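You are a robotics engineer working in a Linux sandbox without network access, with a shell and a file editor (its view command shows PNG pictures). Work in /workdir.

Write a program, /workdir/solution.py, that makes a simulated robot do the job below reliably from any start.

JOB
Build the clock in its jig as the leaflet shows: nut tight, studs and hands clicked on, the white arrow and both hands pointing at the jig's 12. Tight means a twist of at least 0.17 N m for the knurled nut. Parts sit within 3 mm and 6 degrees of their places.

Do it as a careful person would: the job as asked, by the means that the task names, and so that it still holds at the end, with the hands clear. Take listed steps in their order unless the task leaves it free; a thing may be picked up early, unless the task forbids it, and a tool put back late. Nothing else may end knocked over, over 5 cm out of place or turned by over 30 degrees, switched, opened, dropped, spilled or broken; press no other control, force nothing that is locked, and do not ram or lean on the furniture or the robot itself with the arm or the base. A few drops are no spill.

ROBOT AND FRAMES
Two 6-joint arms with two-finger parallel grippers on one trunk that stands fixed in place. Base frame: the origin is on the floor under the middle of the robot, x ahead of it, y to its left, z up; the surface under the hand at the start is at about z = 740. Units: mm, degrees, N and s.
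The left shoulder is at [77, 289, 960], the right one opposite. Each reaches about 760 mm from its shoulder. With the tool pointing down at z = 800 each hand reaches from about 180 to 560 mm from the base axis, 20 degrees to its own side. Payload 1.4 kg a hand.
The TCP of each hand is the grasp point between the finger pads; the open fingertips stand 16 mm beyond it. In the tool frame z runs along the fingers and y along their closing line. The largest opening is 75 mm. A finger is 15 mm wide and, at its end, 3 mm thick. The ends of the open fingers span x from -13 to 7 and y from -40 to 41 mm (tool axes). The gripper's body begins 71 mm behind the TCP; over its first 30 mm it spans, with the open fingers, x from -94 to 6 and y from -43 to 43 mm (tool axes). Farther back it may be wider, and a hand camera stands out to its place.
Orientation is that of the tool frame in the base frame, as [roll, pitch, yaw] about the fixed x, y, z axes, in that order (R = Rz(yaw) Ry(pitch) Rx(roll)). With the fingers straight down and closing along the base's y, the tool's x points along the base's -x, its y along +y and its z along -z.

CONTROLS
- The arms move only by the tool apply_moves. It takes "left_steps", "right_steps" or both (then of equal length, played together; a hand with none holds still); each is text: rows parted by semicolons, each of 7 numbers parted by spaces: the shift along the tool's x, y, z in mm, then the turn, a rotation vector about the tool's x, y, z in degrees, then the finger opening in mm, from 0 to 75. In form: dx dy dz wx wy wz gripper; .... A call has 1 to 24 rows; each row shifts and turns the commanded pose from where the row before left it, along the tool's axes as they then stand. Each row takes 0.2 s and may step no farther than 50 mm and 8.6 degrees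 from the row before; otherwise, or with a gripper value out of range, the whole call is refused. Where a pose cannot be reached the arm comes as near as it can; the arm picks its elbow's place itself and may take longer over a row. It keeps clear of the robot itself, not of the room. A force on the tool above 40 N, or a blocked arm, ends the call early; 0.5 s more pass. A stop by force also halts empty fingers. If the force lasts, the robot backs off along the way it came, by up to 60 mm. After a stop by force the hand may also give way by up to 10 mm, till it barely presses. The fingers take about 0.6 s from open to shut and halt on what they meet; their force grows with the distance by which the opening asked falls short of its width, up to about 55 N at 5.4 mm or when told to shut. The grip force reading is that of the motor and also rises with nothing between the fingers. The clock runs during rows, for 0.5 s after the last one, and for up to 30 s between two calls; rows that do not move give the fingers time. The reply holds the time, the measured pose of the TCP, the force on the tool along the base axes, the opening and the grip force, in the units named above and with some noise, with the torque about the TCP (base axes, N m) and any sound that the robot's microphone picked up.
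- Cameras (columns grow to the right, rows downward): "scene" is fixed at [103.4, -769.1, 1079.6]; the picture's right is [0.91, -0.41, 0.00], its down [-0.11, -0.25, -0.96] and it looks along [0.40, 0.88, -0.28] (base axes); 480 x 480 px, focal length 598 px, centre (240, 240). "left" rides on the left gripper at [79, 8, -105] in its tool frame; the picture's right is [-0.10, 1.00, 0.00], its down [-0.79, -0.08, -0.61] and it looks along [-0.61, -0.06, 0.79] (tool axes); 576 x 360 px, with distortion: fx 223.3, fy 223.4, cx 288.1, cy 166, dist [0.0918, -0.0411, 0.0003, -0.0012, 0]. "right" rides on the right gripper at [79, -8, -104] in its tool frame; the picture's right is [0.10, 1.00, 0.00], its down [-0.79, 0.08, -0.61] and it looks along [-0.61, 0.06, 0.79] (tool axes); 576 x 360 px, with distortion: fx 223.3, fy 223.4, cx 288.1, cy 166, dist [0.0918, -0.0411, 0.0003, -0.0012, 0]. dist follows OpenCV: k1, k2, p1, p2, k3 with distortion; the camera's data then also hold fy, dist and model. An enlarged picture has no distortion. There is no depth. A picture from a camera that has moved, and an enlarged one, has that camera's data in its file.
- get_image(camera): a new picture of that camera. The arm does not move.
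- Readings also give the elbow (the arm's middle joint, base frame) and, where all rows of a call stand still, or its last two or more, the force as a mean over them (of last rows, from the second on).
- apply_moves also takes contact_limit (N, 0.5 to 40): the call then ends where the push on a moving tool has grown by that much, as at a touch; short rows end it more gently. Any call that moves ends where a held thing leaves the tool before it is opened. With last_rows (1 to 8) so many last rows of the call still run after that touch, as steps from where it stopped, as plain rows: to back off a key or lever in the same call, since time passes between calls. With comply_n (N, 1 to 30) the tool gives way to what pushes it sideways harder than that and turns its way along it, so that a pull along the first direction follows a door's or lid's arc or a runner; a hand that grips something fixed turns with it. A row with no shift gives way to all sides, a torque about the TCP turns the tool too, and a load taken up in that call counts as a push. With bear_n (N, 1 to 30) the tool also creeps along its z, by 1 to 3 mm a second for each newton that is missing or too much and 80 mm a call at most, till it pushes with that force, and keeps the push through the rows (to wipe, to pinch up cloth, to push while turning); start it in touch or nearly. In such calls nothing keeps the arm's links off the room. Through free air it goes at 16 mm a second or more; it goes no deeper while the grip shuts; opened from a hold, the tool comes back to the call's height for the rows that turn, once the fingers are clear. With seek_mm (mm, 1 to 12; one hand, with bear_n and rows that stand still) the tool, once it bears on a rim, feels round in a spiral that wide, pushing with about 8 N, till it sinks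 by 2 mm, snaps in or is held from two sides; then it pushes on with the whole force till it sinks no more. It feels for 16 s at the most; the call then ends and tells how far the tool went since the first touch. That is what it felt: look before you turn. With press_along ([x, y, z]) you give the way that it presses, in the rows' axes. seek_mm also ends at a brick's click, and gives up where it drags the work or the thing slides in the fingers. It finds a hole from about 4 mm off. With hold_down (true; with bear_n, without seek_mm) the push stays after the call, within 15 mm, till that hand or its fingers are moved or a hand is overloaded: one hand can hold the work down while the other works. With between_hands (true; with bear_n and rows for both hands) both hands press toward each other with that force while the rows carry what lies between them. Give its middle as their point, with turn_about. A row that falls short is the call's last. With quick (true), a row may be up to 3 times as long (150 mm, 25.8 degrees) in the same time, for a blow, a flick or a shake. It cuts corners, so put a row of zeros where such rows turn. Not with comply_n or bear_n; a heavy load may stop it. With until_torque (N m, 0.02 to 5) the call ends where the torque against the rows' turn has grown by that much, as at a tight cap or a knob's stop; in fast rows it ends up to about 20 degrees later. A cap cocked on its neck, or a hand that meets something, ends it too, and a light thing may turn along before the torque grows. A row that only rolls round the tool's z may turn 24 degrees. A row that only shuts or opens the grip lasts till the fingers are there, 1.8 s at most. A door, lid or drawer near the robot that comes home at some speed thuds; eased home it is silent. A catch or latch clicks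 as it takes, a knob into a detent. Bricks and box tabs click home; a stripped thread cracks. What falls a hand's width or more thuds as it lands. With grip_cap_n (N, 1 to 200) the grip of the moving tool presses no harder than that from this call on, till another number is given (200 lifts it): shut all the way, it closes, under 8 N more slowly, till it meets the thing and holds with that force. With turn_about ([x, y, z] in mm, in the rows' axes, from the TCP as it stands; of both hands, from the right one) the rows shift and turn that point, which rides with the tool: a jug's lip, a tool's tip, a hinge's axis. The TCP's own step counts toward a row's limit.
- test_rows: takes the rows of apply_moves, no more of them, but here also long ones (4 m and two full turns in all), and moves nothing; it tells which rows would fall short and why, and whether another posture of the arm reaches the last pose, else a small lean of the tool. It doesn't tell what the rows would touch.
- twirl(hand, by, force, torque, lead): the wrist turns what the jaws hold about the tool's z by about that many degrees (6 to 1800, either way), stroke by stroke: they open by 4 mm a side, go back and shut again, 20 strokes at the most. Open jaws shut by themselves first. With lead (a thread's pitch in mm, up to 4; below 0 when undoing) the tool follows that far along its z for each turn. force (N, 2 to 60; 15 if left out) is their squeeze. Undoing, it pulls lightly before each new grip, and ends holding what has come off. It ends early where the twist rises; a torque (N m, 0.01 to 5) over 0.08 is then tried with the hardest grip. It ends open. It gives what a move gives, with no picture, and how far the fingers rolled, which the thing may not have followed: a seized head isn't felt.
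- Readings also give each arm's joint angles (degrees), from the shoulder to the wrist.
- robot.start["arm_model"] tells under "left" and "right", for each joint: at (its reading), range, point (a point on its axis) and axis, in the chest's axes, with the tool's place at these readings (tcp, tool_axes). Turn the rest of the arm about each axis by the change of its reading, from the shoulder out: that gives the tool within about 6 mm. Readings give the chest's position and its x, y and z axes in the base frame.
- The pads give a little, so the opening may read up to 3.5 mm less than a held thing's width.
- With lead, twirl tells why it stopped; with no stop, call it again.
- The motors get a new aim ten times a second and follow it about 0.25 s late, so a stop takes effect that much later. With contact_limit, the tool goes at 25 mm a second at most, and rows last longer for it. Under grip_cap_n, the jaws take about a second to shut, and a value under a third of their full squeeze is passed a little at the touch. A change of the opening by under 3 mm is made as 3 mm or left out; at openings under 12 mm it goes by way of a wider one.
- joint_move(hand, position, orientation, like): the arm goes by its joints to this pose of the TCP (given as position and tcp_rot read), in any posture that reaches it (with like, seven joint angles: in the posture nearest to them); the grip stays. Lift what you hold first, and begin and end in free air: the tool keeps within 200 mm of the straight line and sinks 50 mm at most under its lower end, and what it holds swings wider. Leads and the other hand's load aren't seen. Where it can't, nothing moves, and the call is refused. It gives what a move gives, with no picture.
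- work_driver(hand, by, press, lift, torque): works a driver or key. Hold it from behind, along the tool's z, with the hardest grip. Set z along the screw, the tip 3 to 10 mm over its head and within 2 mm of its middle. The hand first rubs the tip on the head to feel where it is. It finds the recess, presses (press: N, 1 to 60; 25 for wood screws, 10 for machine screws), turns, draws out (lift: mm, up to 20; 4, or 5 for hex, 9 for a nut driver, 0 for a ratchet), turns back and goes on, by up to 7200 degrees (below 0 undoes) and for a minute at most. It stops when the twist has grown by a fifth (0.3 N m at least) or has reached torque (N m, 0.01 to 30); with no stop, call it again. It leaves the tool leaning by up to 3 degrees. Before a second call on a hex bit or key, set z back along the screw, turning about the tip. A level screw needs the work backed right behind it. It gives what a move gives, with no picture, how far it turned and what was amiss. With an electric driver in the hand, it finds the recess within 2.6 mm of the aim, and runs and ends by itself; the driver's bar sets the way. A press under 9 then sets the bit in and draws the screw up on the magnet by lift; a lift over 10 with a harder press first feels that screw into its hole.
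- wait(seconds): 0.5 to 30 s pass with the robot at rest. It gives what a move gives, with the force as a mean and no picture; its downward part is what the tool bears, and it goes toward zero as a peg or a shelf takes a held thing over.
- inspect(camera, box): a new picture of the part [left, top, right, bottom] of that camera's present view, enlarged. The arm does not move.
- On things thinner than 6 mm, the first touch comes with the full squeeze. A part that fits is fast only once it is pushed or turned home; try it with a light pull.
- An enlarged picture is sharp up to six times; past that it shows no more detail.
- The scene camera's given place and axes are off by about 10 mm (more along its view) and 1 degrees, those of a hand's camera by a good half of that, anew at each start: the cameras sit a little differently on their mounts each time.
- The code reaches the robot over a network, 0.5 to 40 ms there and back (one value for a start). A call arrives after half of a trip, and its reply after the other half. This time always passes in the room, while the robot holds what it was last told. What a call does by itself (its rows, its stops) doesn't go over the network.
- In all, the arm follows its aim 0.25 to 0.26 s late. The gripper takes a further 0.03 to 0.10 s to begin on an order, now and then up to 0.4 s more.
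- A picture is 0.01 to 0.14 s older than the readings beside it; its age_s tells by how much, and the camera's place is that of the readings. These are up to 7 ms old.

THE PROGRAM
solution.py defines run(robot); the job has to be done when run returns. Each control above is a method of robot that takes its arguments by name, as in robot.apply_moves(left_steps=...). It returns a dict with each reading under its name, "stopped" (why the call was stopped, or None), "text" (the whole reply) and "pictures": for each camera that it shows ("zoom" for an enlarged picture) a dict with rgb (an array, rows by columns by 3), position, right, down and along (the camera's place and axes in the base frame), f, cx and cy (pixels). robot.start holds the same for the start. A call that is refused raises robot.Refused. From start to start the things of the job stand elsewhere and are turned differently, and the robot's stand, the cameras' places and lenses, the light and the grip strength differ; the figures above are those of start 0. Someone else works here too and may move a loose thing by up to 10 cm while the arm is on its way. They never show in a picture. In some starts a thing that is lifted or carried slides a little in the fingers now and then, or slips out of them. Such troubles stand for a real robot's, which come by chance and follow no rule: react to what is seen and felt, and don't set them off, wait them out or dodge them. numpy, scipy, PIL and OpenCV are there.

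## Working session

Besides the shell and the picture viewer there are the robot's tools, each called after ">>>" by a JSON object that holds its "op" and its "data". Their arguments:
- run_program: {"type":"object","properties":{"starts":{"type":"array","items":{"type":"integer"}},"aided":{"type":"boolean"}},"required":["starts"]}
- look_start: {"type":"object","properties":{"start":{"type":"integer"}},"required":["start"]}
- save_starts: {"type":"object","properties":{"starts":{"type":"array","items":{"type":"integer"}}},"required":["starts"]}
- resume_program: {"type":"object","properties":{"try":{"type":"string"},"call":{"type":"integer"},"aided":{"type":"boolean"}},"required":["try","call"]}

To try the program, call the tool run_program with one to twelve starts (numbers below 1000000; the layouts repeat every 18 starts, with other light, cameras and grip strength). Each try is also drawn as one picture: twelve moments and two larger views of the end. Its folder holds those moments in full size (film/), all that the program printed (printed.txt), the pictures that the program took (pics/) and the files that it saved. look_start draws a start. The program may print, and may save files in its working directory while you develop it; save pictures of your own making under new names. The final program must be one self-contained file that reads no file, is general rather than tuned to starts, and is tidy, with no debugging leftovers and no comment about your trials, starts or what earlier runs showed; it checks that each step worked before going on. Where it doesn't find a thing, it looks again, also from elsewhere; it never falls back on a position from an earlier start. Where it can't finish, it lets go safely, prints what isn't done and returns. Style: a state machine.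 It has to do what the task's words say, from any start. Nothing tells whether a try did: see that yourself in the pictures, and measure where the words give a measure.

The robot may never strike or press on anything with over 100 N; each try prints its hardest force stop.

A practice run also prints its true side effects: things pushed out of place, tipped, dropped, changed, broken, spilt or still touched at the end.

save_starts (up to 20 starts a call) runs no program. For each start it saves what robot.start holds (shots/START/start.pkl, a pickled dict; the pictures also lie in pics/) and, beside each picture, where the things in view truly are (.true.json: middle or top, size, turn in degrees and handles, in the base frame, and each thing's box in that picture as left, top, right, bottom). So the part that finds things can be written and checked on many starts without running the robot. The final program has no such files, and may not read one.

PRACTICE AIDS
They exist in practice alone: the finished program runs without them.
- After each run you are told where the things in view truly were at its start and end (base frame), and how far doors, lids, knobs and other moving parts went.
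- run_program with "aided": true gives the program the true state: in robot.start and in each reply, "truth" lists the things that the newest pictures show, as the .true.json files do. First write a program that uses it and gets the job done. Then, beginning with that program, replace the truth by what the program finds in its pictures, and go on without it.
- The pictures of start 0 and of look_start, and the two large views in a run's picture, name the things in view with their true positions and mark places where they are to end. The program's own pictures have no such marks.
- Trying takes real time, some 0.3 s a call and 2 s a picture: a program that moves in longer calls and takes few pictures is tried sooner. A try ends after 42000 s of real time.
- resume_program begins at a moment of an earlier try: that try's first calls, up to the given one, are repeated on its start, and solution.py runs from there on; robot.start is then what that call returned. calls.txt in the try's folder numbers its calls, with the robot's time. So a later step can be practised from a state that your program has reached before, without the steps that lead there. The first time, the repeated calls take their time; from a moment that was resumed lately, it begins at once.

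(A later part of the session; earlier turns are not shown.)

```bash
cd /workdir && cat src/models.py src/vision.py src/plan.py
```

```text
# ---------------------------------------------------------------- the things of the job
# Each shape stands on z = 0; its x axis points at its 12, where it has one.

TABLE = 740.0
BOTH = (1, -1)

BOARD_TOP, RACK_TOP = 9.0, 17.0
RACK_HOLES = [shift(x, y, RACK_TOP) for x in (-44, 0, 44) for y in (-66, -22, 22, 66)]
TRAY = Shape(
    [block(-72, 228, -161.7, 98, 0, BOARD_TOP), block(-60, 60, -84, 84, BOARD_TOP, RACK_TOP)]
    + [block(x - 20, x + 20, -128, -116, BOARD_TOP, RACK_TOP) for x in (-27, 38)]
    + [block(x - half, x + half, y - 11.5, y + 11.5, BOARD_TOP, RACK_TOP)
       for x, y, half in ((104, -77, 11), (104, -129.5, 11), (138.3, -77, 3.5), (143.6, -129.5, 3.5))],
    [apply(hole, circle(2.9, 0, corners=12)) for hole in RACK_HOLES], spacing=5)

PLATE_TOP, NEST_TOP, POST_TOP = 22.0, 30.5, 42.0
JIG = Shape(
    [block(-110, 130, -100, 100, 0, PLATE_TOP), block(107.5, 129.5, -14, 14, PLATE_TOP, 48),
     block(-37, -29, -37, 37, PLATE_TOP, NEST_TOP)]
    + [block(29, 37, 11.5 * b, 37 * b, PLATE_TOP, NEST_TOP) for b in BOTH]
    + [block(16.5 * a, 29 * a, 29 * b, 37 * b, PLATE_TOP, NEST_TOP) for a in BOTH for b in BOTH]
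    + [cylinder(9, PLATE_TOP, POST_TOP, 60 * a, 60 * b, 20) for a in BOTH for b in BOTH],
    spacing=4)

STAND_TOP, FACE_TOP = 39.0, 6.0
STAND = Shape([block(-150, 150, -130, 130, 0, BOARD_TOP)]
              + [block(-60, 60, 44 * b, 56 * b, BOARD_TOP, STAND_TOP) for b in BOTH], spacing=6)
FACE_HOLES = [rz(-30 * hour) @ shift(84, 0, FACE_TOP) for hour in range(12)]
ARROW = polygon([(55, -9), (73.5, 0), (55, 9)], FACE_TOP)
FACE = Shape(
    [cylinder(100, 0, FACE_TOP, corners=96)],
    [ARROW, circle(4.35, FACE_TOP, corners=20), circle(7, FACE_TOP, corners=24)]
    + [apply(hole, circle(r, 0, corners=12)) for hole in FACE_HOLES for r in (2.75, 4.3)], spacing=4)


@functools.lru_cache(maxsize=None)
def studded_face(*studs):
    """The face with these studs on it, each given as its radius, x and y."""
    heads = [cylinder(radius, FACE_TOP, FACE_TOP + 9.7, x, y, 16) for radius, x, y in studs]
    return Shape(FACE.solids + heads, FACE.marks, spacing=4)


LEAFLET = Shape(
    [Solid(polygon(oblong(0, 150, -210, 210), 0), polygon(oblong(146, 150, -210, 210), 263))],
    [apply(shift(-0.5) @ ry(29), [(0, y, z) for y, z in oblong(*panel)])
     for panel in ((-101, 0, 10, 274), (101, 202, 10, 274), (-202, 202, 98, 186))], spacing=10)

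CASE_TOP, THREAD_TOP, PIPE_TOP, PIN_TOP = 16.0, 39.0, 47.7, 56.0
SHAFT = [cylinder(4, CASE_TOP, THREAD_TOP), cylinder(2.75, THREAD_TOP, PIPE_TOP, corners=24),
         cylinder(1.55, PIPE_TOP, PIN_TOP, corners=16)]
SPINDLE = Shape(SHAFT, spacing=0.8)
LETTERING = polygon(oblong(-21, -13, -21, 21), CASE_TOP)
MOVEMENT = Shape([block(-27.6, 27.6, -27.6, 27.6, 0.4, CASE_TOP - 0.4), block(28, 44, -8.5, 8.5, 1, 2)] + SHAFT)


def ring(radius, bore, height, *more):
    return Shape([cylinder(radius, 0, height, corners=48), *more], [circle(bore, height, corners=32)], 0.8)


def stud(*profile):
    head = Solid(*(circle(radius, z) for radius, z in profile), smooth=True)
    return Shape([head, cylinder(2.4, 0.3 - PEG, 0, corners=20)], spacing=0.8)


def clock_hand(bore, length, waist):
    blade = [(5, -4), (0.6 * length, -waist), (length, 0), (0.6 * length, waist), (5, 4)]
    return ring(7.5, bore, 8, prism(blade, 0, 2.5))


PEG = 5.4
GASKET, WASHER, NUT = ring(14, 4.35, 4), ring(12, 4.3, 2), ring(10.7, 4.3, 10)
QUARTER_STUD = stud((7.95, 0), (7.92, 8.9), (7.6, 9.7), (7.1, 10))
HOUR_STUD = stud((6, 0), (5.97, 9), (5.75, 9.7))
HOUR_HAND, MINUTE_HAND = clock_hand(2.95, 50, 6.5), clock_hand(1.8, 72.5, 4.5)

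TRUNK = Shape([block(-150, 160, -440, 440, 800, 864)]
              + [block(20, 108, 255 * b, 345 * b, 864, 1000) for b in BOTH], spacing=100)

# A finger's sections in the tool frame: z, least x, and the inner and outer side from its pad.
FINGER = [(16, -4, 0, 2.9), (4.6, -13.7, 0, 4.9), (-11.5, -29.5, 0.9, 7.7), (-32, -58, 0.5, 16.2),
          (-46, -95, 1, 27), (-71, -95, 1, 30)]
HOUSING = [block(-94, 6, -43, 43, -101, -71), cylinder(34, -200, -101, -44, corners=12),
           block(72, 110, -26, 26, -132, -98)]
WRIST = Shape([block(-90, 30, -30, 30, 43, 105), block(-32, 32, -45, 45, -32, 43)], spacing=15)
TIP = np.array([(7, 0, 16), (-4, 0, 16)], float)
OPEN = 75.0
OPEN_FINGERS = Shape([], [np.array([(7, side * (OPEN / 2 + outer), z) for z, _, _, outer in FINGER[3::-1]]
                                   + [(7, side * OPEN / 2, 16)]
                                   + [(x, side * (OPEN / 2 + inner), z) for z, x, inner, _ in FINGER[:4]])
                          for side in BOTH])


@functools.lru_cache(maxsize=None)
def gripper(gap):
    solids = []
    for side in BOTH:
        loops = [polygon(oblong(x, 7, side * (gap / 2 + inner), side * (gap / 2 + outer)), z)
                 for z, x, inner, outer in FINGER]
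        solids += [Solid(lower, upper) for upper, lower in zip(loops, loops[1:])]
    return Shape(solids + HOUSING, spacing=8)


# ---------------------------------------------------------------- pictures

def camera_pose(picture):
    pose = shift(*picture['position'])
    axes = np.c_[picture['right'], picture['down'], picture['along']]
    pose[:3, :3] = Rotation.from_matrix(axes).as_matrix()
    return pose


class View:
    """An enlarged picture of a hand camera, with the place that it was taken from."""

    BINS = 8

    def __init__(self, arm, picture):
        self.arm, self.joints = arm, arm.joints
        self.eye, self.tool = arm.camera(), arm.pose()
        self.focal, self.centre = picture['f'], np.array([picture['cx'], picture['cy']]) - 0.5
        lab = cv2.cvtColor(picture['rgb'].astype(np.float32) / 255, cv2.COLOR_RGB2Lab)
        self.lab = cv2.GaussianBlur(lab, (0, 0), 0.9)
        self.size = np.array(lab.shape[1::-1])
        steps = self.lab[::4, 2::4] - self.lab[::4, :-2:4]
        self.grain = 1.0 + 1.5 * np.median(np.linalg.norm(steps, axis=2))
        self.clear = np.pad(np.ones(self.size[::-1] - 6, np.uint8), 3)
        self.screens = []       # solids, each with its pose, that may stand in front of what is sought

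    def cover(self, shape, pose, margin):
        """Marks the pixels that this shape hides."""
        for solid in shape.solids:
            corners = apply(pose, solid.corners)
            if self.depth(corners).min() > 15:
                cv2.fillConvexPoly(self.clear, self.hull(corners), 0)
                cv2.polylines(self.clear, [self.hull(corners)], True, 0, 2 * round(margin) + 1)

    def hull(self, points):
        return cv2.convexHull(self.project(points).round().astype(np.int32))

    def tint(self, points):
        """The middling colour between these points."""
        inside = cv2.fillConvexPoly(np.zeros_like(self.clear), self.hull(points), 1) & self.clear
        return np.median(self.lab[inside > 0], axis=0) if inside.any() else np.zeros(3)

    def depth(self, points):
        return (points - at(self.eye)) @ self.eye[:3, 2]

    def scale(self, point):
        """Pixels for each mm at this point."""
        return self.focal / max(self.depth(point), 10)

    def project(self, points):
        local = (points - at(self.eye)) @ self.eye[:3, :3]
        return local[..., :2] / np.maximum(local[..., 2:], 1) * self.focal + self.centre

    def ground(self, pixels, height):
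        """Where the rays of these pixels meet the level plane at this height."""
        flat = (np.asarray(pixels, float) - self.centre) / self.focal
        rays = flat @ self.eye[:3, :2].T + self.eye[:3, 2]
        return at(self.eye) + rays * (height - self.eye[2, 3]) / np.minimum(rays[..., 2:], -1e-3)

    def index(self, pixels):
        whole = np.clip(np.round(pixels), 0, self.size - 1).astype(int)
        return whole[..., 1], whole[..., 0]

    def shows(self, points):
        return self.clear[self.index(self.project(points))] > 0

    def contour(self, points, along):
        """The pixels of these edge points, the edges' normals in the picture, and their pixels for each mm."""
        pixels = self.project(points)
        runs = self.project(points + along) - pixels
        lengths = np.hypot(runs[..., 0], runs[..., 1]) + 1e-9
        return pixels, runs[..., ::-1] * [1, -1] / lengths[..., None], lengths

    def outline(self, shape, pose):
        points, along = shape.outline(apply(inverse(pose), at(self.eye)))
        points, along = apply(pose, points), along @ pose[:3, :3].T
        for solid, place in self.screens:
            shows = ~solid.hides(apply(inverse(place), points), apply(inverse(place), at(self.eye)), 0.6)
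            points, along = points[shows], along[shows]
        return points, along

    def nearest_edges(self, pixels, normals, reach):
        """How far along each normal the likeliest edge lies, and how plain it is (0 to 1)."""
        offsets = np.arange(-round(reach) - 1, round(reach) + 1.1, 0.5)
        spots = (pixels[:, None] + offsets[:, None] * normals[:, None]).astype(np.float32)
        colours = cv2.remap(self.lab, spots[..., 0], spots[..., 1], cv2.INTER_CUBIC,
                            borderMode=cv2.BORDER_REPLICATE)
        slope = np.linalg.norm(colours[:, 2:] - colours[:, :-2], axis=2)
        before, here, after, offsets = slope[:, :-2], slope[:, 1:-1], slope[:, 2:], offsets[2:-2]
        peaks = (here >= before) & (here > after) & (self.clear[self.index(spots[:, 2:-2])] > 0)
        merit = peaks * here / (here + 2 * self.grain) * np.exp(-(offsets / reach) ** 2)
        best = np.arange(len(pixels)), merit.argmax(axis=1)
        before, here, after = before[best], here[best], after[best]
        fine = 0.25 * np.clip((before - after) / (before - 2 * here + after - 1e-9), -1, 1)
        return offsets[best[1]] + fine, peaks[best] * here ** 2 / (here ** 2 + self.grain ** 2)

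    def edge_maps(self, slack):
        """For each direction of the normal: how plain an edge lies within slack pixels."""
        dx, dy = (cv2.Sobel(self.lab, -1, *order, scale=1 / 8) for order in ((1, 0), (0, 1)))
        xx, xy, yy = (np.einsum('ijk,ijk->ij', a, b) for a, b in ((dx, dx), (dx, dy), (dy, dy)))
        power = xx + yy + 1e-6
        plain = self.clear * power / (power + np.float32(1.5 * self.grain) ** 2)
        width = 2 * round(slack) + 1
        maps = []
        for angle in np.arange(self.BINS, dtype=np.float32) * np.pi / self.BINS:
            c, s = np.cos(angle), np.sin(angle)
            share = (c * c * xx + 2 * c * s * xy + s * s * yy) / power
            spread = cv2.dilate(plain * np.maximum(4 * share - 3, 0), np.ones((width, width)))
            maps.append(cv2.blur(spread, (width, width)))
        return np.where(self.clear > 0, maps, 0.3)

    def blobs(self, colour, radius):
        """The pixels of spots of about this radius that are nearer to the colour than their ground."""
        shrink = 6 / radius
        like = -np.linalg.norm((self.lab - np.float32(colour)) * np.float32([0.8, 1.3, 1.3]), axis=2)
        like = cv2.resize(like, None, fx=shrink, fy=shrink, interpolation=cv2.INTER_AREA)
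        odd = cv2.morphologyEx(like, cv2.MORPH_TOPHAT, cv2.getStructuringElement(cv2.MORPH_ELLIPSE, (19, 19)))
        odd = cv2.GaussianBlur(cv2.morphologyEx(odd, cv2.MORPH_OPEN, np.ones((3, 3))), (0, 0), 3)
        peaks = (odd >= cv2.dilate(odd, np.ones((9, 9)))) & (odd > 3.5)
        pixels = (np.argwhere(peaks)[np.argsort(-odd[peaks]), ::-1] + 0.5) / shrink
        return pixels[self.clear[self.index(pixels)] > 0]

    def facing(self, pose, mark, period, screen=None):
        """Turns the pose by whole periods till the mark lies on white print; also tells how clearly."""
        middle = mark.mean(axis=0)
        edge = np.vstack(np.linspace(mark, np.roll(mark, 1, axis=0), 20)) - middle
        inside = middle + np.vstack([share * edge for share in (0.25, 0.5, 0.75)])
        poses, contrasts = [pose @ rz(yaw) for yaw in range(0, 360, period)], []
        for turned in poses:
            light, ground = (self.lab[self.index(self.project(apply(turned, spots)))][:, 0]
                             for spots in (inside, middle + edge + 4 * unit(edge)))
            shows = self.shows(apply(turned, inside))
            if screen:
                shows &= ~screen.hides(inside, apply(inverse(turned), at(self.eye)))
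            contrasts.append(np.percentile(light[shows], 75) - np.median(ground) if shows.mean() > 0.3 else 0)
        return poses[np.argmax(contrasts)], np.ptp(np.sort(contrasts)[-2:])


# score: how much of the outline lies on edges; weakest: the same for its worst sides; evidence: the
# length of outline that speaks for the pose, less that against it; seen: how much is in the picture.
Match = collections.namedtuple('Match', 'pose score weakest evidence seen information')
GLARE = 0.25                # a thing may look this much bigger or smaller without being nearer or farther


def scan(view, shape, guesses, radius, step, keep, slide):
    """Slides each guessed pose over a disc; returns the few that lie best on the picture's edges."""
    line = np.arange(-round(radius / step), round(radius / step) + 1) * step
    shifts = np.array([(x, y) for x in line for y in line if np.hypot(x, y) <= radius + step / 2])
    shifts = shifts @ slide[:3, :2].T
    maps = view.edge_maps(0.6 * step * view.scale(at(guesses[0])))
    found = []
    for pose in guesses:
        points, along = view.outline(shape, pose)
        if not len(points):
            continue
        some = np.linspace(0, len(points) - 1, min(len(points), 45 + round(shape.radius / 3))).astype(int)
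        pixels, normals, _ = view.contour(points[some] + shifts[:, None], along[some])
        bins = np.round(np.arctan2(normals[..., 1], normals[..., 0]) * view.BINS / np.pi).astype(int)
        scores = maps[(bins % view.BINS, *view.index(pixels))].mean(axis=1)
        for _ in range(keep):
            best = scores.argmax()
            found.append((scores[best], shift(*shifts[best]) @ pose))
            scores = scores * (np.linalg.norm(shifts - shifts[best], axis=1) > 2.5 * step)
    return [pose for _, pose in sorted(found, key=lambda entry: -entry[0])[:keep]]


def fit(view, shape, guess, spread, reaches=(10, 7, 5, 3, 2, 2), belief=None):
    """Draws the shape's outline onto the edges in the view, beginning at the guess.

    spread: how far the shape may lie from the guess, or else from the belief and along its axes.
    """
    frame = shift(*at(guess)) if belief is None else belief
    step = np.r_[apply(inverse(frame), at(guess)), 0, 0, 0]
    seat = inverse(frame @ from_step(step)) @ guess
    glare = np.r_[(at(guess) - at(view.eye)) @ frame[:3, :3], 0, 0, 0] * GLARE / shape.radius
    prior = np.linalg.inv(np.diag(np.square(spread)) + np.outer(glare, glare))
    outline, along = view.outline(shape, guess)
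    whole = len(shape.outline(apply(inverse(guess), at(view.eye)))[0]) if view.screens else len(outline)
    coarse = max(1, view.scale(at(guess)) / 5)
    for reach in coarse * np.array(reaches):
        pose = frame @ from_step(step) @ seat
        moved = pose @ inverse(guess)
        shown = view.shows(apply(moved, outline))
        if not shown.any():
            return Match(pose, 0, 0, 0, 0, np.zeros((6, 6)))
        points = apply(moved, outline[shown])
        pixels, normals, lengths = view.contour(points, along[shown] @ moved[:3, :3].T)
        offsets, plain = view.nearest_edges(pixels, normals, reach)
        inward = -((pixels - view.centre) * normals).sum(axis=1)
        rates = np.c_[view.focal * normals, inward] @ view.eye[:3, :3].T / view.depth(points)[:, None]
        turns = np.radians(np.cross(points - at(pose), rates))
        rates = np.c_[rates @ frame[:3, :3], turns @ frame[:3, :3]]
        weights = plain / (1 + (2.5 * offsets / reach) ** 2) ** 2 / (reach / coarse) ** 2
        information = rates.T @ (rates * weights[:, None])
        step += np.linalg.solve(information + prior, rates.T @ (offsets * weights) - prior @ step)
    lengths = lengths / view.scale(at(guess))
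    support = lengths * plain * np.exp(-(offsets / (1.5 * coarse)) ** 2)
    washed_out = view.lab[view.index(pixels)][:, 0] > 97
    lengths = np.where(washed_out, 0.5 * (lengths + support), lengths)
    sides = (bearing((pixels - pixels.mean(axis=0)).T) % 360 // 45).astype(int) % 8
    shares = (np.bincount(sides, support, 8) + 0.25) / (np.bincount(sides, lengths, 8) + 0.5)
    pose = frame @ from_step(np.square(spread) * (prior @ step)) @ seat
    return Match(pose, support.sum() / (lengths.sum() + 3), np.sort(shares)[:3].mean(),
                 support.sum() - 0.3 * lengths.sum(), shown.sum() / whole, information)


def best_of(matches):
    return max(matches, key=lambda match: match.score * min(1.0, 0.4 + match.seen))


def locate(view, shape, guesses, radius, spread, keep=3, slide=SAME, belief=None):
    """The best fit of the shape within that radius of any guess, in the x-y plane of slide."""
    starts = scan(view, shape, guesses, radius, max(0.7, radius / 22, shape.radius / 45), keep, slide)
    return best_of(fit(view, shape, start, spread, belief=belief) for start in starts + guesses[:1])


# ---------------------------------------------------------------- grasps and routes

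# Where a part can be left: on a flat top, or else in a hole or on the shaft of its base.
Rest = collections.namedtuple('Rest', 'pose base')
Grasp = collections.namedtuple('Grasp', 'arm rest pose')
HOVER = 35.0


def pinch(point, heading, tilt):
    """The tool's pose when its fingertips reach down to the point."""
    pose = shift(*point) @ pointing(heading, tilt) @ shift(-np.interp(tilt, [-33, 0, 50], [-4, 1.5, 7]), 0, -16)
    return raised(pose, point[2] - lowest(pose, TIP))


def cheapest_chain(source, target, cost, goals, allowed):
    """A* over the edges from node 0 to a goal; the costly test of an edge is made only when it is used."""
    to_go = np.full(max(source.max(), target.max(), *goals) + 1, np.inf)
    to_go[goals] = 0
    for _ in range(10):
        np.minimum.at(to_go, source, cost + to_go[target])
    queue, done = [(0, 0, 0, [])], set()
    while queue:
        _, spent, node, chain = heapq.heappop(queue)
        if node not in done and (not chain or allowed(chain[-1])):
            if node in goals:
                return chain
            done.add(node)
            for edge in np.flatnonzero(source == node):
                if to_go[target[edge]] < np.inf:
                    total = spent + cost[edge]
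                    heapq.heappush(queue, (total + 1.02 * to_go[target[edge]], total, target[edge], chain + [edge]))
    return []


class Planner:
    """Plans how a part gets to a seat: which arm takes it how, and where it is laid down for a new grasp."""

    TWISTS, TILTS = np.mgrid[0:360:10, -40:61:5].reshape(2, -1)
    PINCHES = np.array([pinch((0, 0, 0), *way) for way in zip(TWISTS, TILTS)])

    def __init__(self, cell):
        self.cell, self.mishaps = cell, []

    def clearings(self, part):
        """A few flat, empty places between the things on the table."""
        cell = self.cell
        corners = np.vstack([apply(thing.pose, thing.shape.corners) for thing in (cell.tray, cell.jig, cell.stand)])
        bounds = ConvexHull(corners[:, :2]).equations
        grid = np.mgrid[260:560:15, -330:480:15, 0:1].reshape(3, -1).T.astype(float)
        around = np.vstack([circle(share * (0.5 * part.shape.radius + 21), 0, corners=16) for share in (0.3, 0.65, 1)])
        points = (grid[:, None] + around).reshape(-1, 3)
        heights = cell.support(points)
        points[:, 2] = heights + 4
        empty = (points[:, :2] @ bounds[:, :2].T + bounds[:, 2]).max(axis=1) < 0
        for thing in cell.things:
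            if thing is not part and (thing is cell.leaflet or isinstance(thing, Part)):
                near = apart(points.T, at(thing.pose)) < 2 * thing.shape.radius + 15
                empty[near] &= thing.distance(points[near]) > 15
        heights, chosen = heights.reshape(len(grid), -1), []
        grid[:, 2] = heights[:, 0]
        flat = (np.ptp(heights, axis=1) < 1) & (grid[:, 2] < TABLE + BOARD_TOP + 1)
        for spot in sorted(grid[flat & empty.reshape(len(grid), -1).all(axis=1)], key=lambda s: apart(s, (370, 20))):
            if len(chosen) < 6 and all(apart(spot, other) > 75 for other in chosen):
                chosen.append(spot)
        return chosen

    def relays(self, part):
        kind, tray, rests = part.kind, self.cell.tray, []
        stances = [rz(yaw) @ shift(-kind.shape.middle[0]) for yaw in range(0, 360, 30 if kind.pointed else 360)]
        if kind in STUDS:
            others = [thing for thing in self.cell.things if isinstance(thing, Part) and thing is not part]
            rests = [Rest(tray.pose @ hole, tray) for hole in RACK_HOLES
                     if all(apart(at(tray.pose @ hole), other.middle()) > 25 for other in others)]
            stances = [shift(z=kind.width / 2) @ rz(yaw) @ ry(90) for yaw in range(0, 360, 30)]
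        return rests + [Rest(shift(*spot) @ stance, None) for spot in self.clearings(part) for stance in stances]

    def options(self, kind, arm, rest):
        """The grasps of this arm that reach the rest, as rows of twist, tilt against the part, hold and cost."""
        yaw, lean = kind.stance(rest.pose)
        poses = shift(*apply(rest.pose, [0, 0, kind.low])) @ rz(yaw) @ self.PINCHES
        joints = arm.solve_roughly(poses)
        space = np.minimum(room(joints), room(arm.solve_roughly(raised(poses, HOVER + kind.entry / 2))) + 2)
        tilts = wrap(self.TILTS + np.where(self.TWISTS == 180, -lean, lean))
        askew = (self.TWISTS % 180 > 0) & (lean % 180 > 0)
        cost = np.interp(self.TILTS, [-40, -25, -10, 10, 25, 35, 45, 60], [4.5, 2, 1.3, 1, 1.2, 1.6, 2.3, 4.8])
        cost += np.maximum(14 - space, 0) / 8 + (joints[:, 4] / 70) ** 2 + (joints[:, 5] / 250) ** 2
        cost += askew * (0.5 + (self.TWISTS % 90 > 0))
        if kind.pointed and kind.snaps:     # the camera has to see the blade beside the fingers
            cost += np.interp(np.abs(wrap(self.TWISTS)), [0, 10, 40, 60, 140], [0.4, 1.5, 1.5, 0.3, 0])
        for mishap in self.mishaps:
            if apart(at(mishap), at(rest.pose)) < 35:
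                cost += 1.5 * np.exp(-np.square(poses - mishap)[:, :3, :3].sum(axis=(1, 2)) / 0.3)
        if rest.base:                       # a low camera hardly sees where the hole is
            cost += np.maximum(self.TILTS - 35, 0) / 4
        holds = (36 * (arm is self.cell.right) + (askew | kind.pointed) * self.TWISTS // 10) * 72 + tilts // 5 % 72
        return np.c_[self.TWISTS, tilts, holds, cost][space > 2.5]

    def tool_pose(self, kind, rest, twist, tilt):
        yaw, lean = kind.stance(rest.pose)
        floor = lowest(rest.pose, kind.shape.corners)
        if kind.low < 0 and not rest.base:  # a ring on a narrow block is taken deeper
            floor -= 8 * (np.median(self.cell.support(at(rest.pose) + circle(16, 0))) < floor - 5)
        pose = rest.pose @ pinch((0, 0, kind.low - (lean == 90)), twist, tilt)
        if lean == 180 or (lean and (twist % 180 or abs(tilt) > 80)):
            own_tilt = wrap(tilt + (lean if twist == 180 else -lean))
            pose = pinch(apply(rest.pose, kind.middle + UP), yaw + twist, own_tilt)
        sunk = floor - lowest(pose, TIP)
        return raised(pose, sunk) if sunk > 0 or lean >= 90 or (lean and twist % 180) else pose

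    def roomy(self, part, grasp):
        heights_and_gaps = [(2.5, part.kind.opening), (HOVER, part.kind.opening), (2.5, part.kind.width)]
        return all(self.cell.free(grasp.arm, raised(grasp.pose, height), gap, 0.5, [part])
                   for height, gap in heights_and_gaps + [(4.5, part.kind.opening + 4)])

    def route(self, part, goals):
        """The grasps that bring the part to one of the goals: by turns one takes it and one leaves it."""
        kind, arms = part.kind, self.cell.arms
        rests = [Rest(part.pose, None)] + goals + self.relays(part)
        tables = {(r, a): self.options(kind, arm, rest) for r, rest in enumerate(rests) for a, arm in enumerate(arms)}
        table = np.vstack([np.c_[np.tile(key, (len(rows), 1)), rows] for key, rows in tables.items()])
        (places, sides, twists, tilts, holds), costs = table[:, :5].astype(int).T, table[:, 5]
        options = np.arange(len(table))
        edges = [(places, len(rests) + holds, costs, options)]
        for slack in range(-20, 21, 5) if len(kind.leans) > 1 else (0, 10):  # at a relay it may be let go aslant
            fits = places > (len(goals) if slack else 0)
            slanted = holds - holds % 72 + (holds + slack // 5) % 72
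            edges.append([row[fits] for row in (len(rests) + slanted, places, costs + (slack / 10) ** 2, options)])
        source, target, cost, option = map(np.concatenate, zip(*edges))

        @functools.lru_cache(maxsize=None)
        def grasp(i):
            rest = rests[places[i]]
            found = Grasp(arms[sides[i]], rest, self.tool_pose(kind, rest, twists[i], tilts[i]))
            return found if self.roomy(part, found) else None

        chain = cheapest_chain(source, target, cost, list(range(1, len(goals) + 1)), lambda edge: grasp(option[edge]))
        return [grasp(option[edge]) for edge in chain]
```

```bash
cd /workdir && cat src/job.py && cat lg.sh && cat exp/r2.py
```

```text
# ---------------------------------------------------------------- the state machine

class State(enum.Enum):
    """The steps in the leaflet's order; each value says what is undone as long as the step is."""
    SURVEY = 'the table is not surveyed'
    PARTS = 'the parts are not found'
    MOVEMENT = 'the movement is not in its nest'
    GASKET = 'the gasket is not on the shaft'
    FACE = 'the face is not on the shaft'
    ARROW = "the arrow does not point at the jig's 12"
    WASHER = 'the washer is not on the shaft'
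    NUT = 'the nut is not on the thread'
    TIGHTEN = 'the nut is not tight'
    QUARTER_STUDS = 'not all quarter studs are clicked on'
    HOUR_STUDS = 'not all hour studs are clicked on'
    HOUR_HAND = 'the hour hand is not clicked on'
    MINUTE_HAND = 'the minute hand is not clicked on'
    CHECK = 'the finished clock has not passed its check'
    DONE = None


class Job:
    """Runs each state till it has seen that its step worked; after trouble it recovers and tries again."""

    TRIES = 5

    def __init__(self, robot):
        self.robot, self.cell = robot, Cell(robot)
        self.fitter = Fitter(self.cell)
        self.state, self.seated = State.SURVEY, {}

    def run(self):
        order, failures = list(State), collections.Counter()
        while self.state is not State.DONE and failures[self.state] < self.TRIES:
            try:
                if failures[self.state]:
                    self.recover()
                getattr(self, self.state.name.lower())()
                self.state = order[order.index(self.state) + 1]
            except (Trouble, self.robot.Refused) as trouble:
                print(f'{self.state.name}: {trouble}.')
                failures[self.state] += 1
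        self.withdraw()
        undone = [state.value for state in order[order.index(self.state):-1]]
        print(f"Not done: {'; '.join(undone)}." if undone else 'The clock is built.')

    def withdraw(self):
        """Lets go of whatever the hands hold and takes them clear of the work."""
        for arm in sorted(self.cell.arms, key=lambda arm: arm.pose()[2, 3]):
            try:
                arm.anchor()
                arm.load = None
                arm.set_opening(arm.gap + 12)
                arm.glide(raised(arm.pose(), HOVER))
                self.cell.park(arm)
            except (Trouble, self.robot.Refused) as trouble:
                print(f'While withdrawing: {trouble}.')

    def recover(self):
        """Clears the hands and finds everything anew."""
        cell = self.cell
        self.withdraw()
        if self.state is not State.SURVEY:
            for arm, thing in ((cell.right, cell.tray), (cell.left, cell.jig)):
                thing.move(level(discover(cell, arm, thing.name, at(thing.pose), thing)[1].pose, TABLE))
            view_face(cell, cell.left)
            cell.things = [thing for thing in cell.things if not isinstance(thing, Part) or thing.seated]
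            self.parts()

    def mount(self, kind, base, height):
        if kind not in self.seated:
            place = rz(yaw_of(self.cell.jig.pose) - yaw_of(base.pose)) @ shift(z=height)
            self.seated[kind] = self.fitter.install(kind, base, [place])

    def mount_studs(self, kind, hours):
        face = self.cell.face
        while empty := [hour for hour in hours if hour not in self.seated]:
            part = self.fitter.install(kind, face, [FACE_HOLES[hour] for hour in empty])
            self.seated[min(empty, key=lambda hour: apart(at(face.pose @ FACE_HOLES[hour]), at(part.pose)))] = part
        self.make_fast()

    def clicked_parts(self):
        """The studs and hands on the clock, each with how it is seen to lie against its seat."""
        cell = self.cell
        steps = {part: None for part in cell.face.mounted if part.kind.snaps}
        for turn in (0, 60, -60):
            if unseen := [part for part, step in steps.items() if step is None]:
                cell.face_toward(cell.left, at(cell.face.pose), 260, turn, 10)
            for part in unseen:
                steps[part] = self.fitter.misfit(cell.left, part, cell.face, inverse(cell.face.pose) @ part.pose)
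        return steps.items()

    def make_fast(self):
        """If a part has been heard to pop loose, presses the parts home again, the highest first."""
        face = self.cell.face

        def loose():
            return sum(part.kind.snaps for part in face.mounted) > sum(arm.snaps for arm in self.cell.arms)

        if loose():
            heights = {part: step[2] for part, step in self.clicked_parts() if step is not None}
            for part in sorted(heights, key=heights.get, reverse=True):
                if loose():
                    self.fitter.press_home(part, face)

    def face_in_jig(self):
        """The step from the face's place in the jig to where it is seen."""
        cell = self.cell
        face = view_face(cell, cell.left)
        jig = cell.refit(cell.left, cell.jig, 20, range(-12, 13, 3))
        cell.face.move(level(face, cell.face.pose[2, 3]))
        return to_step(inverse(raised(jig, POST_TOP)) @ face)

    def survey(self):
        survey(self.cell)

    def parts(self):
        finder = self.fitter.finder
        finder.search(KINDS, apply(self.cell.tray.pose, [160, -180, 0]),
                      lambda: all(len(finder.parts(kind)) >= kind.count for kind in KINDS), 8)

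    def movement(self):
        self.mount(MOVEMENTS, self.cell.jig, PLATE_TOP)

    def gasket(self):
        self.mount(GASKETS, self.seated[MOVEMENTS], CASE_TOP)

    def face(self):
        cell = self.cell
        if apart(at(view_face(cell, cell.left)), at(cell.jig.pose)) > 8:
            FaceCarrier(cell, self.seated[MOVEMENTS]).transfer()
        step = self.face_in_jig()
        if np.abs(step[:3]).max() > 7 or lean_of(from_step(step)) > 2:
            raise Trouble('the face does not lie on the posts')
        cell.face.pose = level(cell.face.pose, TABLE + POST_TOP)
        cell.jig.mounted.append(cell.face)

    def arrow(self):
        """Leaves the arrow a little short of the 12, as the nut draws the face along."""
        for _ in range(10):
            short = yaw_of(from_step(self.face_in_jig())) - 1
            if abs(short) < 1.3:
                return
            nudge_face(self.cell, -np.clip(1.1 * short + np.sign(short), -60, 60))
        if abs(self.face_in_jig()[5]) > 5:
            raise Trouble('the face does not turn to the 12')

    def washer(self):
        self.mount(WASHERS, self.cell.face, FACE_TOP)

    def nut(self):
        self.mount(NUTS, self.cell.face, FACE_TOP + 8)

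    def tighten(self):
        for _ in range(10):
            driver = NutDriver(self.cell, self.seated[NUTS])
            if driver.screw():
                step = self.fitter.misfit(driver.arm, driver.nut, self.cell.face, NUT_SEAT)
                if step is None or step[2] < 2:
                    return
            self.arrow()
        raise Trouble('the nut does not get tight')

    def quarter_studs(self):
        self.mount_studs(QUARTER_STUDS, range(0, 12, 3))

    def hour_studs(self):
        self.mount_studs(HOUR_STUDS, [hour for hour in range(12) if hour % 3])

    def hour_hand(self):
        self.mount(HOUR_HANDS, self.cell.face, 19)
        self.make_fast()

    def minute_hand(self):
        self.mount(MINUTE_HANDS, self.cell.face, 28)
        self.make_fast()

    def check(self):
        turn = self.face_in_jig()[5]
        if abs(turn) > 6:
            raise Trouble(State.ARROW.value)
        for part, step in self.clicked_parts():
            if step is None:
                raise Trouble(f'a {part.name} is not seen in its place')
            if part.kind.pointed and abs(turn + yaw_of(inverse(self.cell.face.pose) @ part.pose) + step[5]) > 6:
                raise Trouble(f'the {part.name} does not point at the 12')


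def run(robot):
    Job(robot).run()
#!/bin/bash
# lg.sh RUN_startN [from] [to] [exclude]  : compact log between two call numbers
cd /workdir; awk -v a=${2:-0} -v b=${3:-99999} '($1+0>=a && $1+0<=b) || $1+0==0' runs/$1/log.txt | sed -e 's/  */ /g' -e 's/\[ /[/g' -e 's/ \]/]/g' -e 's/^ *\([0-9]*\) [0-9]* /\1 /' | grep -vE "${4:-zzzz}" | cut -c1-${W:-170}
exec(open('/workdir/exp/lib3.py').read())
S=seen(sys.argv[1]); ims=[]
for c in map(int,sys.argv[3:]):
    c=min((k for k in S if S[k][1] not in('FACE','TRAY','JIG','?')),key=lambda k:abs(k-c+.1)); who,n,pose,score,d=S[c]; v=unpack(d); sh=globals()[n]
    ims.append(crop(v,sh,pose,'%s %.2f %s'%(who[:4],score,v.tint(apply(pose,sh.solids[0].corners)).round())))
sheet(ims,int(sys.argv[2]))
```

```bash
cd /workdir && ./lg.sh 057_start15 2840 3130 'reach|opening|look|settle' | cut -c1-170 | head -90; grep -n "thud" runs/057_start15/*.txt | cut -c1-160 | head
```

```text
0 == checkpoint STATE SURVEY real 0 cpu 1
2842 plan hour stud [280.9 90.3 763.1] y86 l0 l@[281. 90. 763.] h-42 t17 > l@[523. 252. 788.] h1 t10 face
2845 recognise hour stud True 0.68/0.58/1.00 [276.4 92.2 756.8] y143 l0.0
2845 plan hour stud [276.4 92.2 756.8] y-217 l0 l@[276. 92. 757.] h-47 t10 > l@[523. 252. 788.] h1 t10 face
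2845 LEG hour stud l0 l@[276. 92. 757.] h-47 t10 > l@[523. 252. 788.] h1 t10 face
2859 held vs plan [-0.2 0. -0.6] [-0. -1.1 -0.]
2860 see refit ? 0.82/0.43 [449.7 294.1 783.3] yaw 0.8 lean 0.3
2862 LOWER 4.4 l [-1.3 0.4 2.8] F [-1.1 0.6 3.3] gap 10.5
2863 held vs plan [0. 0. -0.9] [-0.1 -3.1 -0.]
2864 see refit ? 0.82/0.40 [449.7 293.3 782.6] yaw 0.7 lean 0.2
2864 SEEN [-1.7 0.6 4.1] 
2865 stir l [0.8 0.3 -4.] F [1.8 -0.3 2.5] gap 10.5
2866 held vs plan [-0.4 -0.1 -1.1] [-0.1 -6.7 -0.1]
2867 see refit ? 0.81/0.38 [449.6 294.6 783.1] yaw 0.9 lean 0.3
2867 SEEN [1.5 0.6 0.] 
2867 FELT hour stud True
2870 >> apply_moves heard: snap
2875 see refit ? 0.85/0.41 [449.8 293.7 784.] yaw 0.8 lean 0.3
2876 see misfit HOUR_STUD 0.62/1.00 [523.1 252.7 790.2] yaw -29.4 lean 0.3
2876 MISFIT hour stud [0.04 -0.07 -0.08 0.01 0. -0.2]
2876 == checkpoint install hour stud real 5730 cpu 234
2876 plan hour stud [566.1 187.2 746.8] y-16 l90 
2879 recognise hour stud True 0.61/0.47/0.68 [565.4 185.1 746.] y163 l90.0
2879 plan hour stud [565.4 185.1 746.] y-16 l90 l@[565. 185. 746.] h-86 t10 > l@[410. 15. 755.] h50 t10 > l@[410. 15. 755.] h-60 t50 > l@[276. 92. 757.] h-84 t-30 tray > 
2879 LEG hour stud l90 l@[565. 185. 746.] h-86 t10 > l@[410. 15. 755.] h50 t10 
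2889 LOWER 6.5 l [572. 183.1 760.5] F [-0.4 -0.2 0.3] gap 25.5
2895 held vs plan [0.8 2.6 2.7] [1.9 0.8 -0.5]
2897 LOWER 0.9 l [-1. 0.8 -1.1] F [-0.7 1. 1.4] gap 15.0
2900 plan hour stud [409.3 16.3 754.7] y120 l90 l@[409. 16. 755.] h-60 t50 > l@[276. 92. 757.] h-84 t-30 tray > l@[276. 92. 757.] h-44 t10 tray > l@[378. 251. 788.] h1 t1
2903 recognise hour stud True 0.56/0.40/1.00 [404.9 18.1 755.3] y-36 l90.0
2903 plan hour stud [404.9 18.1 755.3] y121 l90 l@[405. 18. 755.] h-59 t50 > l@[276. 92. 757.] h-84 t-30 tray > l@[276. 92. 757.] h-44 t10 tray > l@[378. 251. 788.] h1 t1
2903 LEG hour stud l90 l@[405. 18. 755.] h-59 t50 > l@[276. 92. 757.] h-84 t-30 tray
2911 LOWER 2.3 l [395.3 31.8 765.3] F [-0.8 0.9 2.2] gap 25.9
2917 held vs plan [-0.2 1.8 -1.2] [-0.1 -0.2 0.1]
2918 see refit TRAY 0.80/0.24 [315.6 23.6 741.2] yaw -3.4 lean 0.3
2920 LOWER 10.1 l [1. -1. 8.6] F [-0.2 0.2 6.2] gap 10.1
2921 held vs plan [-0.1 3.3 -1.7] [-0.2 -0.3 0.1]
2922 see refit TRAY 0.79/0.26 [315.5 24.1 739.8] yaw -3.4 lean 0.2
2922 SEEN [1.3 -1.4 9.7] 
2923 TOUCH [-0.1 0.3 4.6]
2925 held vs plan [-0. 1.7 -1.5] [-0.1 -0.2 0.]
2926 see refit TRAY 0.81/0.24 [315.8 23.6 740.9] yaw -3.5 lean 0.2
2928 LOWER 6.3 l [-0.1 -0.3 4.8] F [0.3 -1.5 5.1] gap 10.1
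2929 held vs plan [-0.3 3.3 -2.1] [-0.1 -0.3 0.]
2930 see refit TRAY 0.80/0.23 [315.2 23.8 740.2] yaw -3.5 lean 0.2
2930 SEEN [0.5 -0.3 5.4] 
2931 stir l [2.5 1. 0.8] F [0.2 -0.3 2.4] gap 10.1
2932 held vs plan [-0.2 4.8 -2.5] [-0.2 -0.5 0.1]
2933 see refit TRAY 0.80/0.24 [315. 23. 740.5] yaw -3.4 lean 0.2
2933 SEEN [4.9 1.6 5.9] 
2933 FELT hour stud False
2936 held vs plan [0. 1.3 -1.3] [-0.1 -0.2 -0.]
2937 see refit TRAY 0.81/0.24 [315.5 23.7 740.9] yaw -3.4 lean 0.2
2939 LOWER 5.8 l [0.4 0.4 4.3] F [0. -0.7 5.2] gap 10.1
2940 held vs plan [-0.2 2.7 -1.8] [-0.2 -0.3 -0.]
2941 see refit TRAY 0.81/0.23 [315.2 23.9 740.2] yaw -3.5 lean 0.3
2941 SEEN [0.6 0.1 4.9] 
2942 stir l [1.8 -0.4 -3.] F [-0.8 2.9 0.4] gap 10.1
2943 held vs plan [-0.4 4.2 -2.2] [-0.3 -0.5 0.]
2944 see refit TRAY 0.80/0.24 [315.4 23.6 740.8] yaw -3.4 lean 0.3
2944 SEEN [3.5 -0.6 1.5] 
2944 FELT hour stud True
2947 plan hour stud [280.4 92.4 764.5] y-264 l0 l@[280. 92. 764.] h-42 t19 > l@[378. 251. 788.] h1 t10 face
2950 recognise hour stud True 0.68/0.56/1.00 [276. 91.6 757.] y-0 l0.0
2950 plan hour stud [276. 91.6 757.] y-0 l0 l@[276. 92. 757.] h-50 t10 > l@[378. 251. 788.] h1 t10 face
2950 LEG hour stud l0 l@[276. 92. 757.] h-50 t10 > l@[378. 251. 788.] h1 t10 face
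2963 held vs plan [-1. 0. -0.4] [-0.1 -1.3 -0.]
2964 see refit ? 0.80/0.65 [449.9 294. 783.7] yaw 1.1 lean 0.2
2966 LOWER 5.0 l [-0.7 -0.3 3.4] F [-0.7 0.2 5.7] gap 10.5
2967 held vs plan [-1. -0. -0.5] [-0.1 -1.6 -0.]
2968 see refit ? 0.80/0.61 [449.9 292.9 782.9] yaw 0.9 lean 0.2
2968 SEEN [0.2 -0.7 4.4] 
2969 stir l [0.7 0.4 -3.8] F [1.6 0.5 1.] gap 10.5
2970 held vs plan [-1.1 0.1 -0.6] [-0.3 -2.5 -0.]
2971 see refit ? 0.78/0.61 [449.8 294.4 783.7] yaw 1.1 lean 0.2
2971 SEEN [-0.9 0.6 0.3] 
2971 FELT hour stud True
2975 >> apply_moves heard: snap
2980 see refit ? 0.81/0.58 [450.2 293.5 784.1] yaw 1.0 lean 0.2
2981 see misfit HOUR_STUD 0.64/1.00 [378.2 250.4 789.8] yaw -149.3 lean 0.2
2981 MISFIT hour stud [-0.06 -0.1 0.01 0.01 -0.01 -0.31]
2981 == checkpoint install hour stud real 5948 cpu 241
2985 recognise hour stud True 0.66/0.59/1.00 [326.9 101.6 763.5] y-79 l90.0
2997 plan hour stud [326.9 101.6 763.5] y100 l90 l@[327. 102. 763.] h-80 t55 > l@[409. 220. 788.] h-79 t-35 face
3000 recognise hour stud True 0.71/0.62/1.00 [326.9 101.6 762.9] y-81 l90.0
3000 plan hour stud [326.9 101.6 762.9] y99 l90 l@[327. 102. 763.] h-81 t50 > l@[275. 92. 757.] h-83 t-30 tray > l@[275. 92. 757.] h-53 t10 tray > l@[409. 220. 788.] h-9 
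3000 LEG hour stud l90 l@[327. 102. 763.] h-81 t50 > l@[275. 92. 757.] h-83 t-30 tray
3008 LOWER 0.6 l [322.2 119.7 771.5] F [-1. 1.8 2.] gap 25.9
3014 held vs plan [-4.5 1.4 -1.8] [-0.1 -0.2 0.]
3015 see refit TRAY 0.81/0.24 [315.8 23.5 741.2] yaw -3.4 lean 0.3
runs/057_start15/log.txt:90: 372   316    >> apply_moves heard: thud, thud, thud
```

```bash
cd /workdir && grep -E "PRINT|STATE" runs/057_start15/log.txt | sed 's/  */ /g' | cut -c1-150; ./lg.sh 057_start15 350 380 'zzzz' | cut -c1-170; ls runs/057_start15 | grep -v ck_ | head -20
```

```text
 0 0 == checkpoint STATE SURVEY real 0 cpu 1
 92 136 == checkpoint STATE PARTS real 87 cpu 10
 332 242 == checkpoint STATE MOVEMENT real 342 cpu 69
 358 286 == checkpoint STATE GASKET real 369 cpu 70
 387 337 == checkpoint STATE FACE real 429 cpu 72
 432 429 == checkpoint STATE ARROW real 523 cpu 74
 468 501 == checkpoint STATE WASHER real 584 cpu 76
 479 524 PRINT Trying again: the washer has moved.
 496 550 PRINT Trying again: the left arm was stopped: stopped in row 4 (left hand): the held thing left the tool; the commanded pose is now the measu
 552 659 == checkpoint STATE NUT real 750 cpu 82
 567 690 PRINT Trying again: the left arm was stopped: stopped in row 5 (left hand): the held thing left the tool; the commanded pose is now the measu
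 599 742 == checkpoint STATE TIGHTEN real 843 cpu 85
 705 990 == checkpoint STATE QUARTER_STUDS real 1194 cpu 88
 749 1057 PRINT Trying again: the left arm was stopped: stopped in row 4 (left hand): the held thing left the tool; the commanded pose is now the meas
 924 1329 == checkpoint STATE HOUR_STUDS real 1553 cpu 106
1219 1728 PRINT Trying again: the hour stud does not find its place on the face.
1353 1917 PRINT Trying again: the hour stud does not find its place on the face.
1673 2402 PRINT Trying again: the hour stud has moved.
1964 2867 PRINT Trying again: the hour stud does not find its place on the face.
2101 3074 PRINT Trying again: the hour stud does not find its place on the face.
2234 3265 PRINT Trying again: the hour stud does not find its place on the face.
2372 3466 PRINT Trying again: the hour stud does not find its place on the face.
2509 3662 PRINT Trying again: the hour stud does not find its place on the face.
2648 3867 PRINT Trying again: the hour stud does not find its place on the face.
2784 4067 PRINT Trying again: the hour stud does not find its place on the face.
3250 4648 PRINT HOUR_STUDS: no loose hour stud is to be seen.
3272 4680 == checkpoint STATE PARTS real 6322 cpu 271
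3445 4764 == checkpoint STATE HOUR_STUDS real 6451 cpu 302
3562 4867 PRINT HOUR_STUDS: no loose hour stud is to be seen.
3570 4879 PRINT Not done: not all hour studs are clicked on; the hour hand is not clicked on; the minute hand is not clicked on; the finished clock ha
0 == checkpoint STATE SURVEY real 0 cpu 1
351 reach l [0.7 -0.2 -0.7] F [-1.8 0.3 -0.6] gap 6.3
352 LOWER -0.4 l [-0. -0.1 5.1] F [0.3 0.1 0.1] gap 6.3
353 settle work_in [0 0 0] l [0.5 0.2 2.9] F [-1.2 0.4 -0.7] gap 6.3
353 WORKED movement 0.0 l [0.5 0.2 -0.1] F [-1.2 0.4 -0.7] gap 6.3
355 opening 22 l [450.9 293.1 800.2] F [0.28 -0.14 -0.02] gap 22.4
357 see refit JIG 0.69/0.70 [451.7 293. 740.1] yaw 0.2 lean 0.2
358 see misfit MOVEMENT 0.66/0.84 [452. 292.9 762.7] yaw 0.2 lean 0.3
358 MISFIT movement [0.37 -0.03 0.63 0.2 0.09 -0.05]
358 == checkpoint STATE GASKET real 369 cpu 70
358 == checkpoint install gasket real 369 cpu 70
358 plan gasket [351.9 -102.9 757.] y-0 l0 l@[352. -103. 757.] h-40 t10 > l@[452. 293. 778.] h10 t10 movement
361 recognise gasket True 0.71/0.56/1.00 [352.6 -103.8 757.] y-1 l0.1
361 plan gasket [352.6 -103.8 757.] y-1 l0 l@[353. -104. 757.] h-41 t10 > l@[452. 293. 778.] h10 t10 movement
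361 LEG gasket l0 l@[353. -104. 757.] h-41 t10 > l@[452. 293. 778.] h10 t10 movement
362 opening 40 l [343.8 -86.2 854.5] F [-0.15 0.21 -0.18] gap 40.9
365 reach l [-0.5 1.4 -0.4] F [-0.9 2.3 -0.4] gap 40.9
366 see look GASKET 0.65/1.00 [353.3 -104. 757.] yaw -0.5 lean 0.2
368 reach l [-0.6 0.6 -1.] F [0. 1. 0.3] gap 40.9
369 see look GASKET 0.58/1.00 [353.7 -103.9 756.9] yaw -0.5 lean 0.3
370 opening 0 l [353.4 -102.8 770.4] F [-0.54 0.95 0.27] gap 25.9
372 >> apply_moves heard: thud, thud, thud
374 reach l [-0.4 -0.1 -0.6] F [0.4 -0.4 -0.5] gap 24.1
375 see look GASKET 0.54/0.62 [453.2 292.9 831.8] yaw 50.3 lean 0.9
375 held vs plan [-1.7 -0.3 0.2] [-0.1 0.9 -0.1]
376 see refit MOVEMENT 0.58/0.87 [452.2 292.8 762.] yaw 0.1 lean 0.3
378 reach l [-1.1 -0.1 -1.] F [-0.8 -0.1 -0.1] gap 24.1
379 LOWER -1.7 l [-2.1 -0.2 31.4] F [-0.7 0.1 0.2] gap 26.9
380 settle work_in [0 0 0] l [1.1 0.6 1.5] F [2.9 -0.7 -0.4] gap 26.9
calls.txt
film
film.png
log.txt
o
pics
printed.txt
solution.py
views.pkl
```

```bash
cd /workdir && ls runs/057_start15/film runs/057_start15/o | head -30; sed -n '368,376p' runs/057_start15/calls.txt | cut -c1-300; grep -E "recognise hour stud True" runs/057_start15/log.txt | sed 's/  */ /g' | head -14 | cut -c1-120; cat runs/057_start15/printed.txt | tail -12 | cut -c1-600
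```

```text
runs/057_start15/film:
00_0s.png
01_98s.png
02_199s.png
03_479s.png
04_830s.png
05_1138s.png
06_1734s.png
07_2246s.png
08_2765s.png
09_3403s.png
10_3974s.png
11_4879s.png

runs/057_start15/o:
0007OPEN_FINGERS.jpg
0010JIG.jpg
0011JIG.jpg
0014JIG.jpg
0017FACE.jpg
0018FACE.jpg
0021LEAFLET.jpg
0022LEAFLET.jpg
0025FACE.jpg
0029FACE.jpg
0032FACE.jpg
0035STAND.jpg
0036STAND.jpg
0040JIG.jpg
0043JIG.jpg
368 307.3 s apply_moves
369 307.3 s inspect
370 309.5 s apply_moves
371 311.2 s apply_moves
372 316.1 s apply_moves
373 316.9 s joint_move
374 319.6 s apply_moves
375 319.6 s inspect
376 319.7 s inspect
 133 141 recognise hour stud True 0.67/0.55/1.00 [382.3 -45.5 757.5] y-151 l90.0
 135 141 recognise hour stud True 0.68/0.58/1.00 [412.2 -8.9 754.8] y176 l90.0
 235 190 recognise hour stud True 0.83/0.78/0.93 [318.3 42.7 756.9] y-0 l0.0
 236 190 recognise hour stud True 0.67/0.55/1.00 [235.8 32.1 745.7] y99 l90.0
 237 190 recognise hour stud True 0.67/0.58/1.00 [221.3 4.9 746. ] y-4 l90.0
 277 219 recognise hour stud True 0.72/0.58/1.00 [316.3 -46.7 756.8] y118 l0.0
 282 219 recognise hour stud True 0.65/0.58/1.00 [359.7 127.4 746.4] y98 l90.0
 329 242 recognise hour stud True 0.64/0.56/1.00 [277.8 217.5 746.4] y-144 l90.0
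 927 1335 recognise hour stud True 0.71/0.57/1.00 [317.4 44.4 756.7] y140 l0.0
 971 1398 recognise hour stud True 0.65/0.57/1.00 [ 305.7 -132.6 754.9] y-95 l90.1
 972 1398 recognise hour stud True 0.63/0.50/1.00 [396.9 -24.3 754.9] y168 l90.0
1072 1507 recognise hour stud True 0.67/0.57/1.00 [223.5 4.3 746. ] y-1 l90.0
1097 1557 recognise hour stud True 0.53/0.35/1.00 [490.9 16.7 755.5] y-97 l90.0
1231 1750 recognise hour stud True 0.54/0.39/1.00 [489.5 16.1 755.7] y-93 l90.1
```

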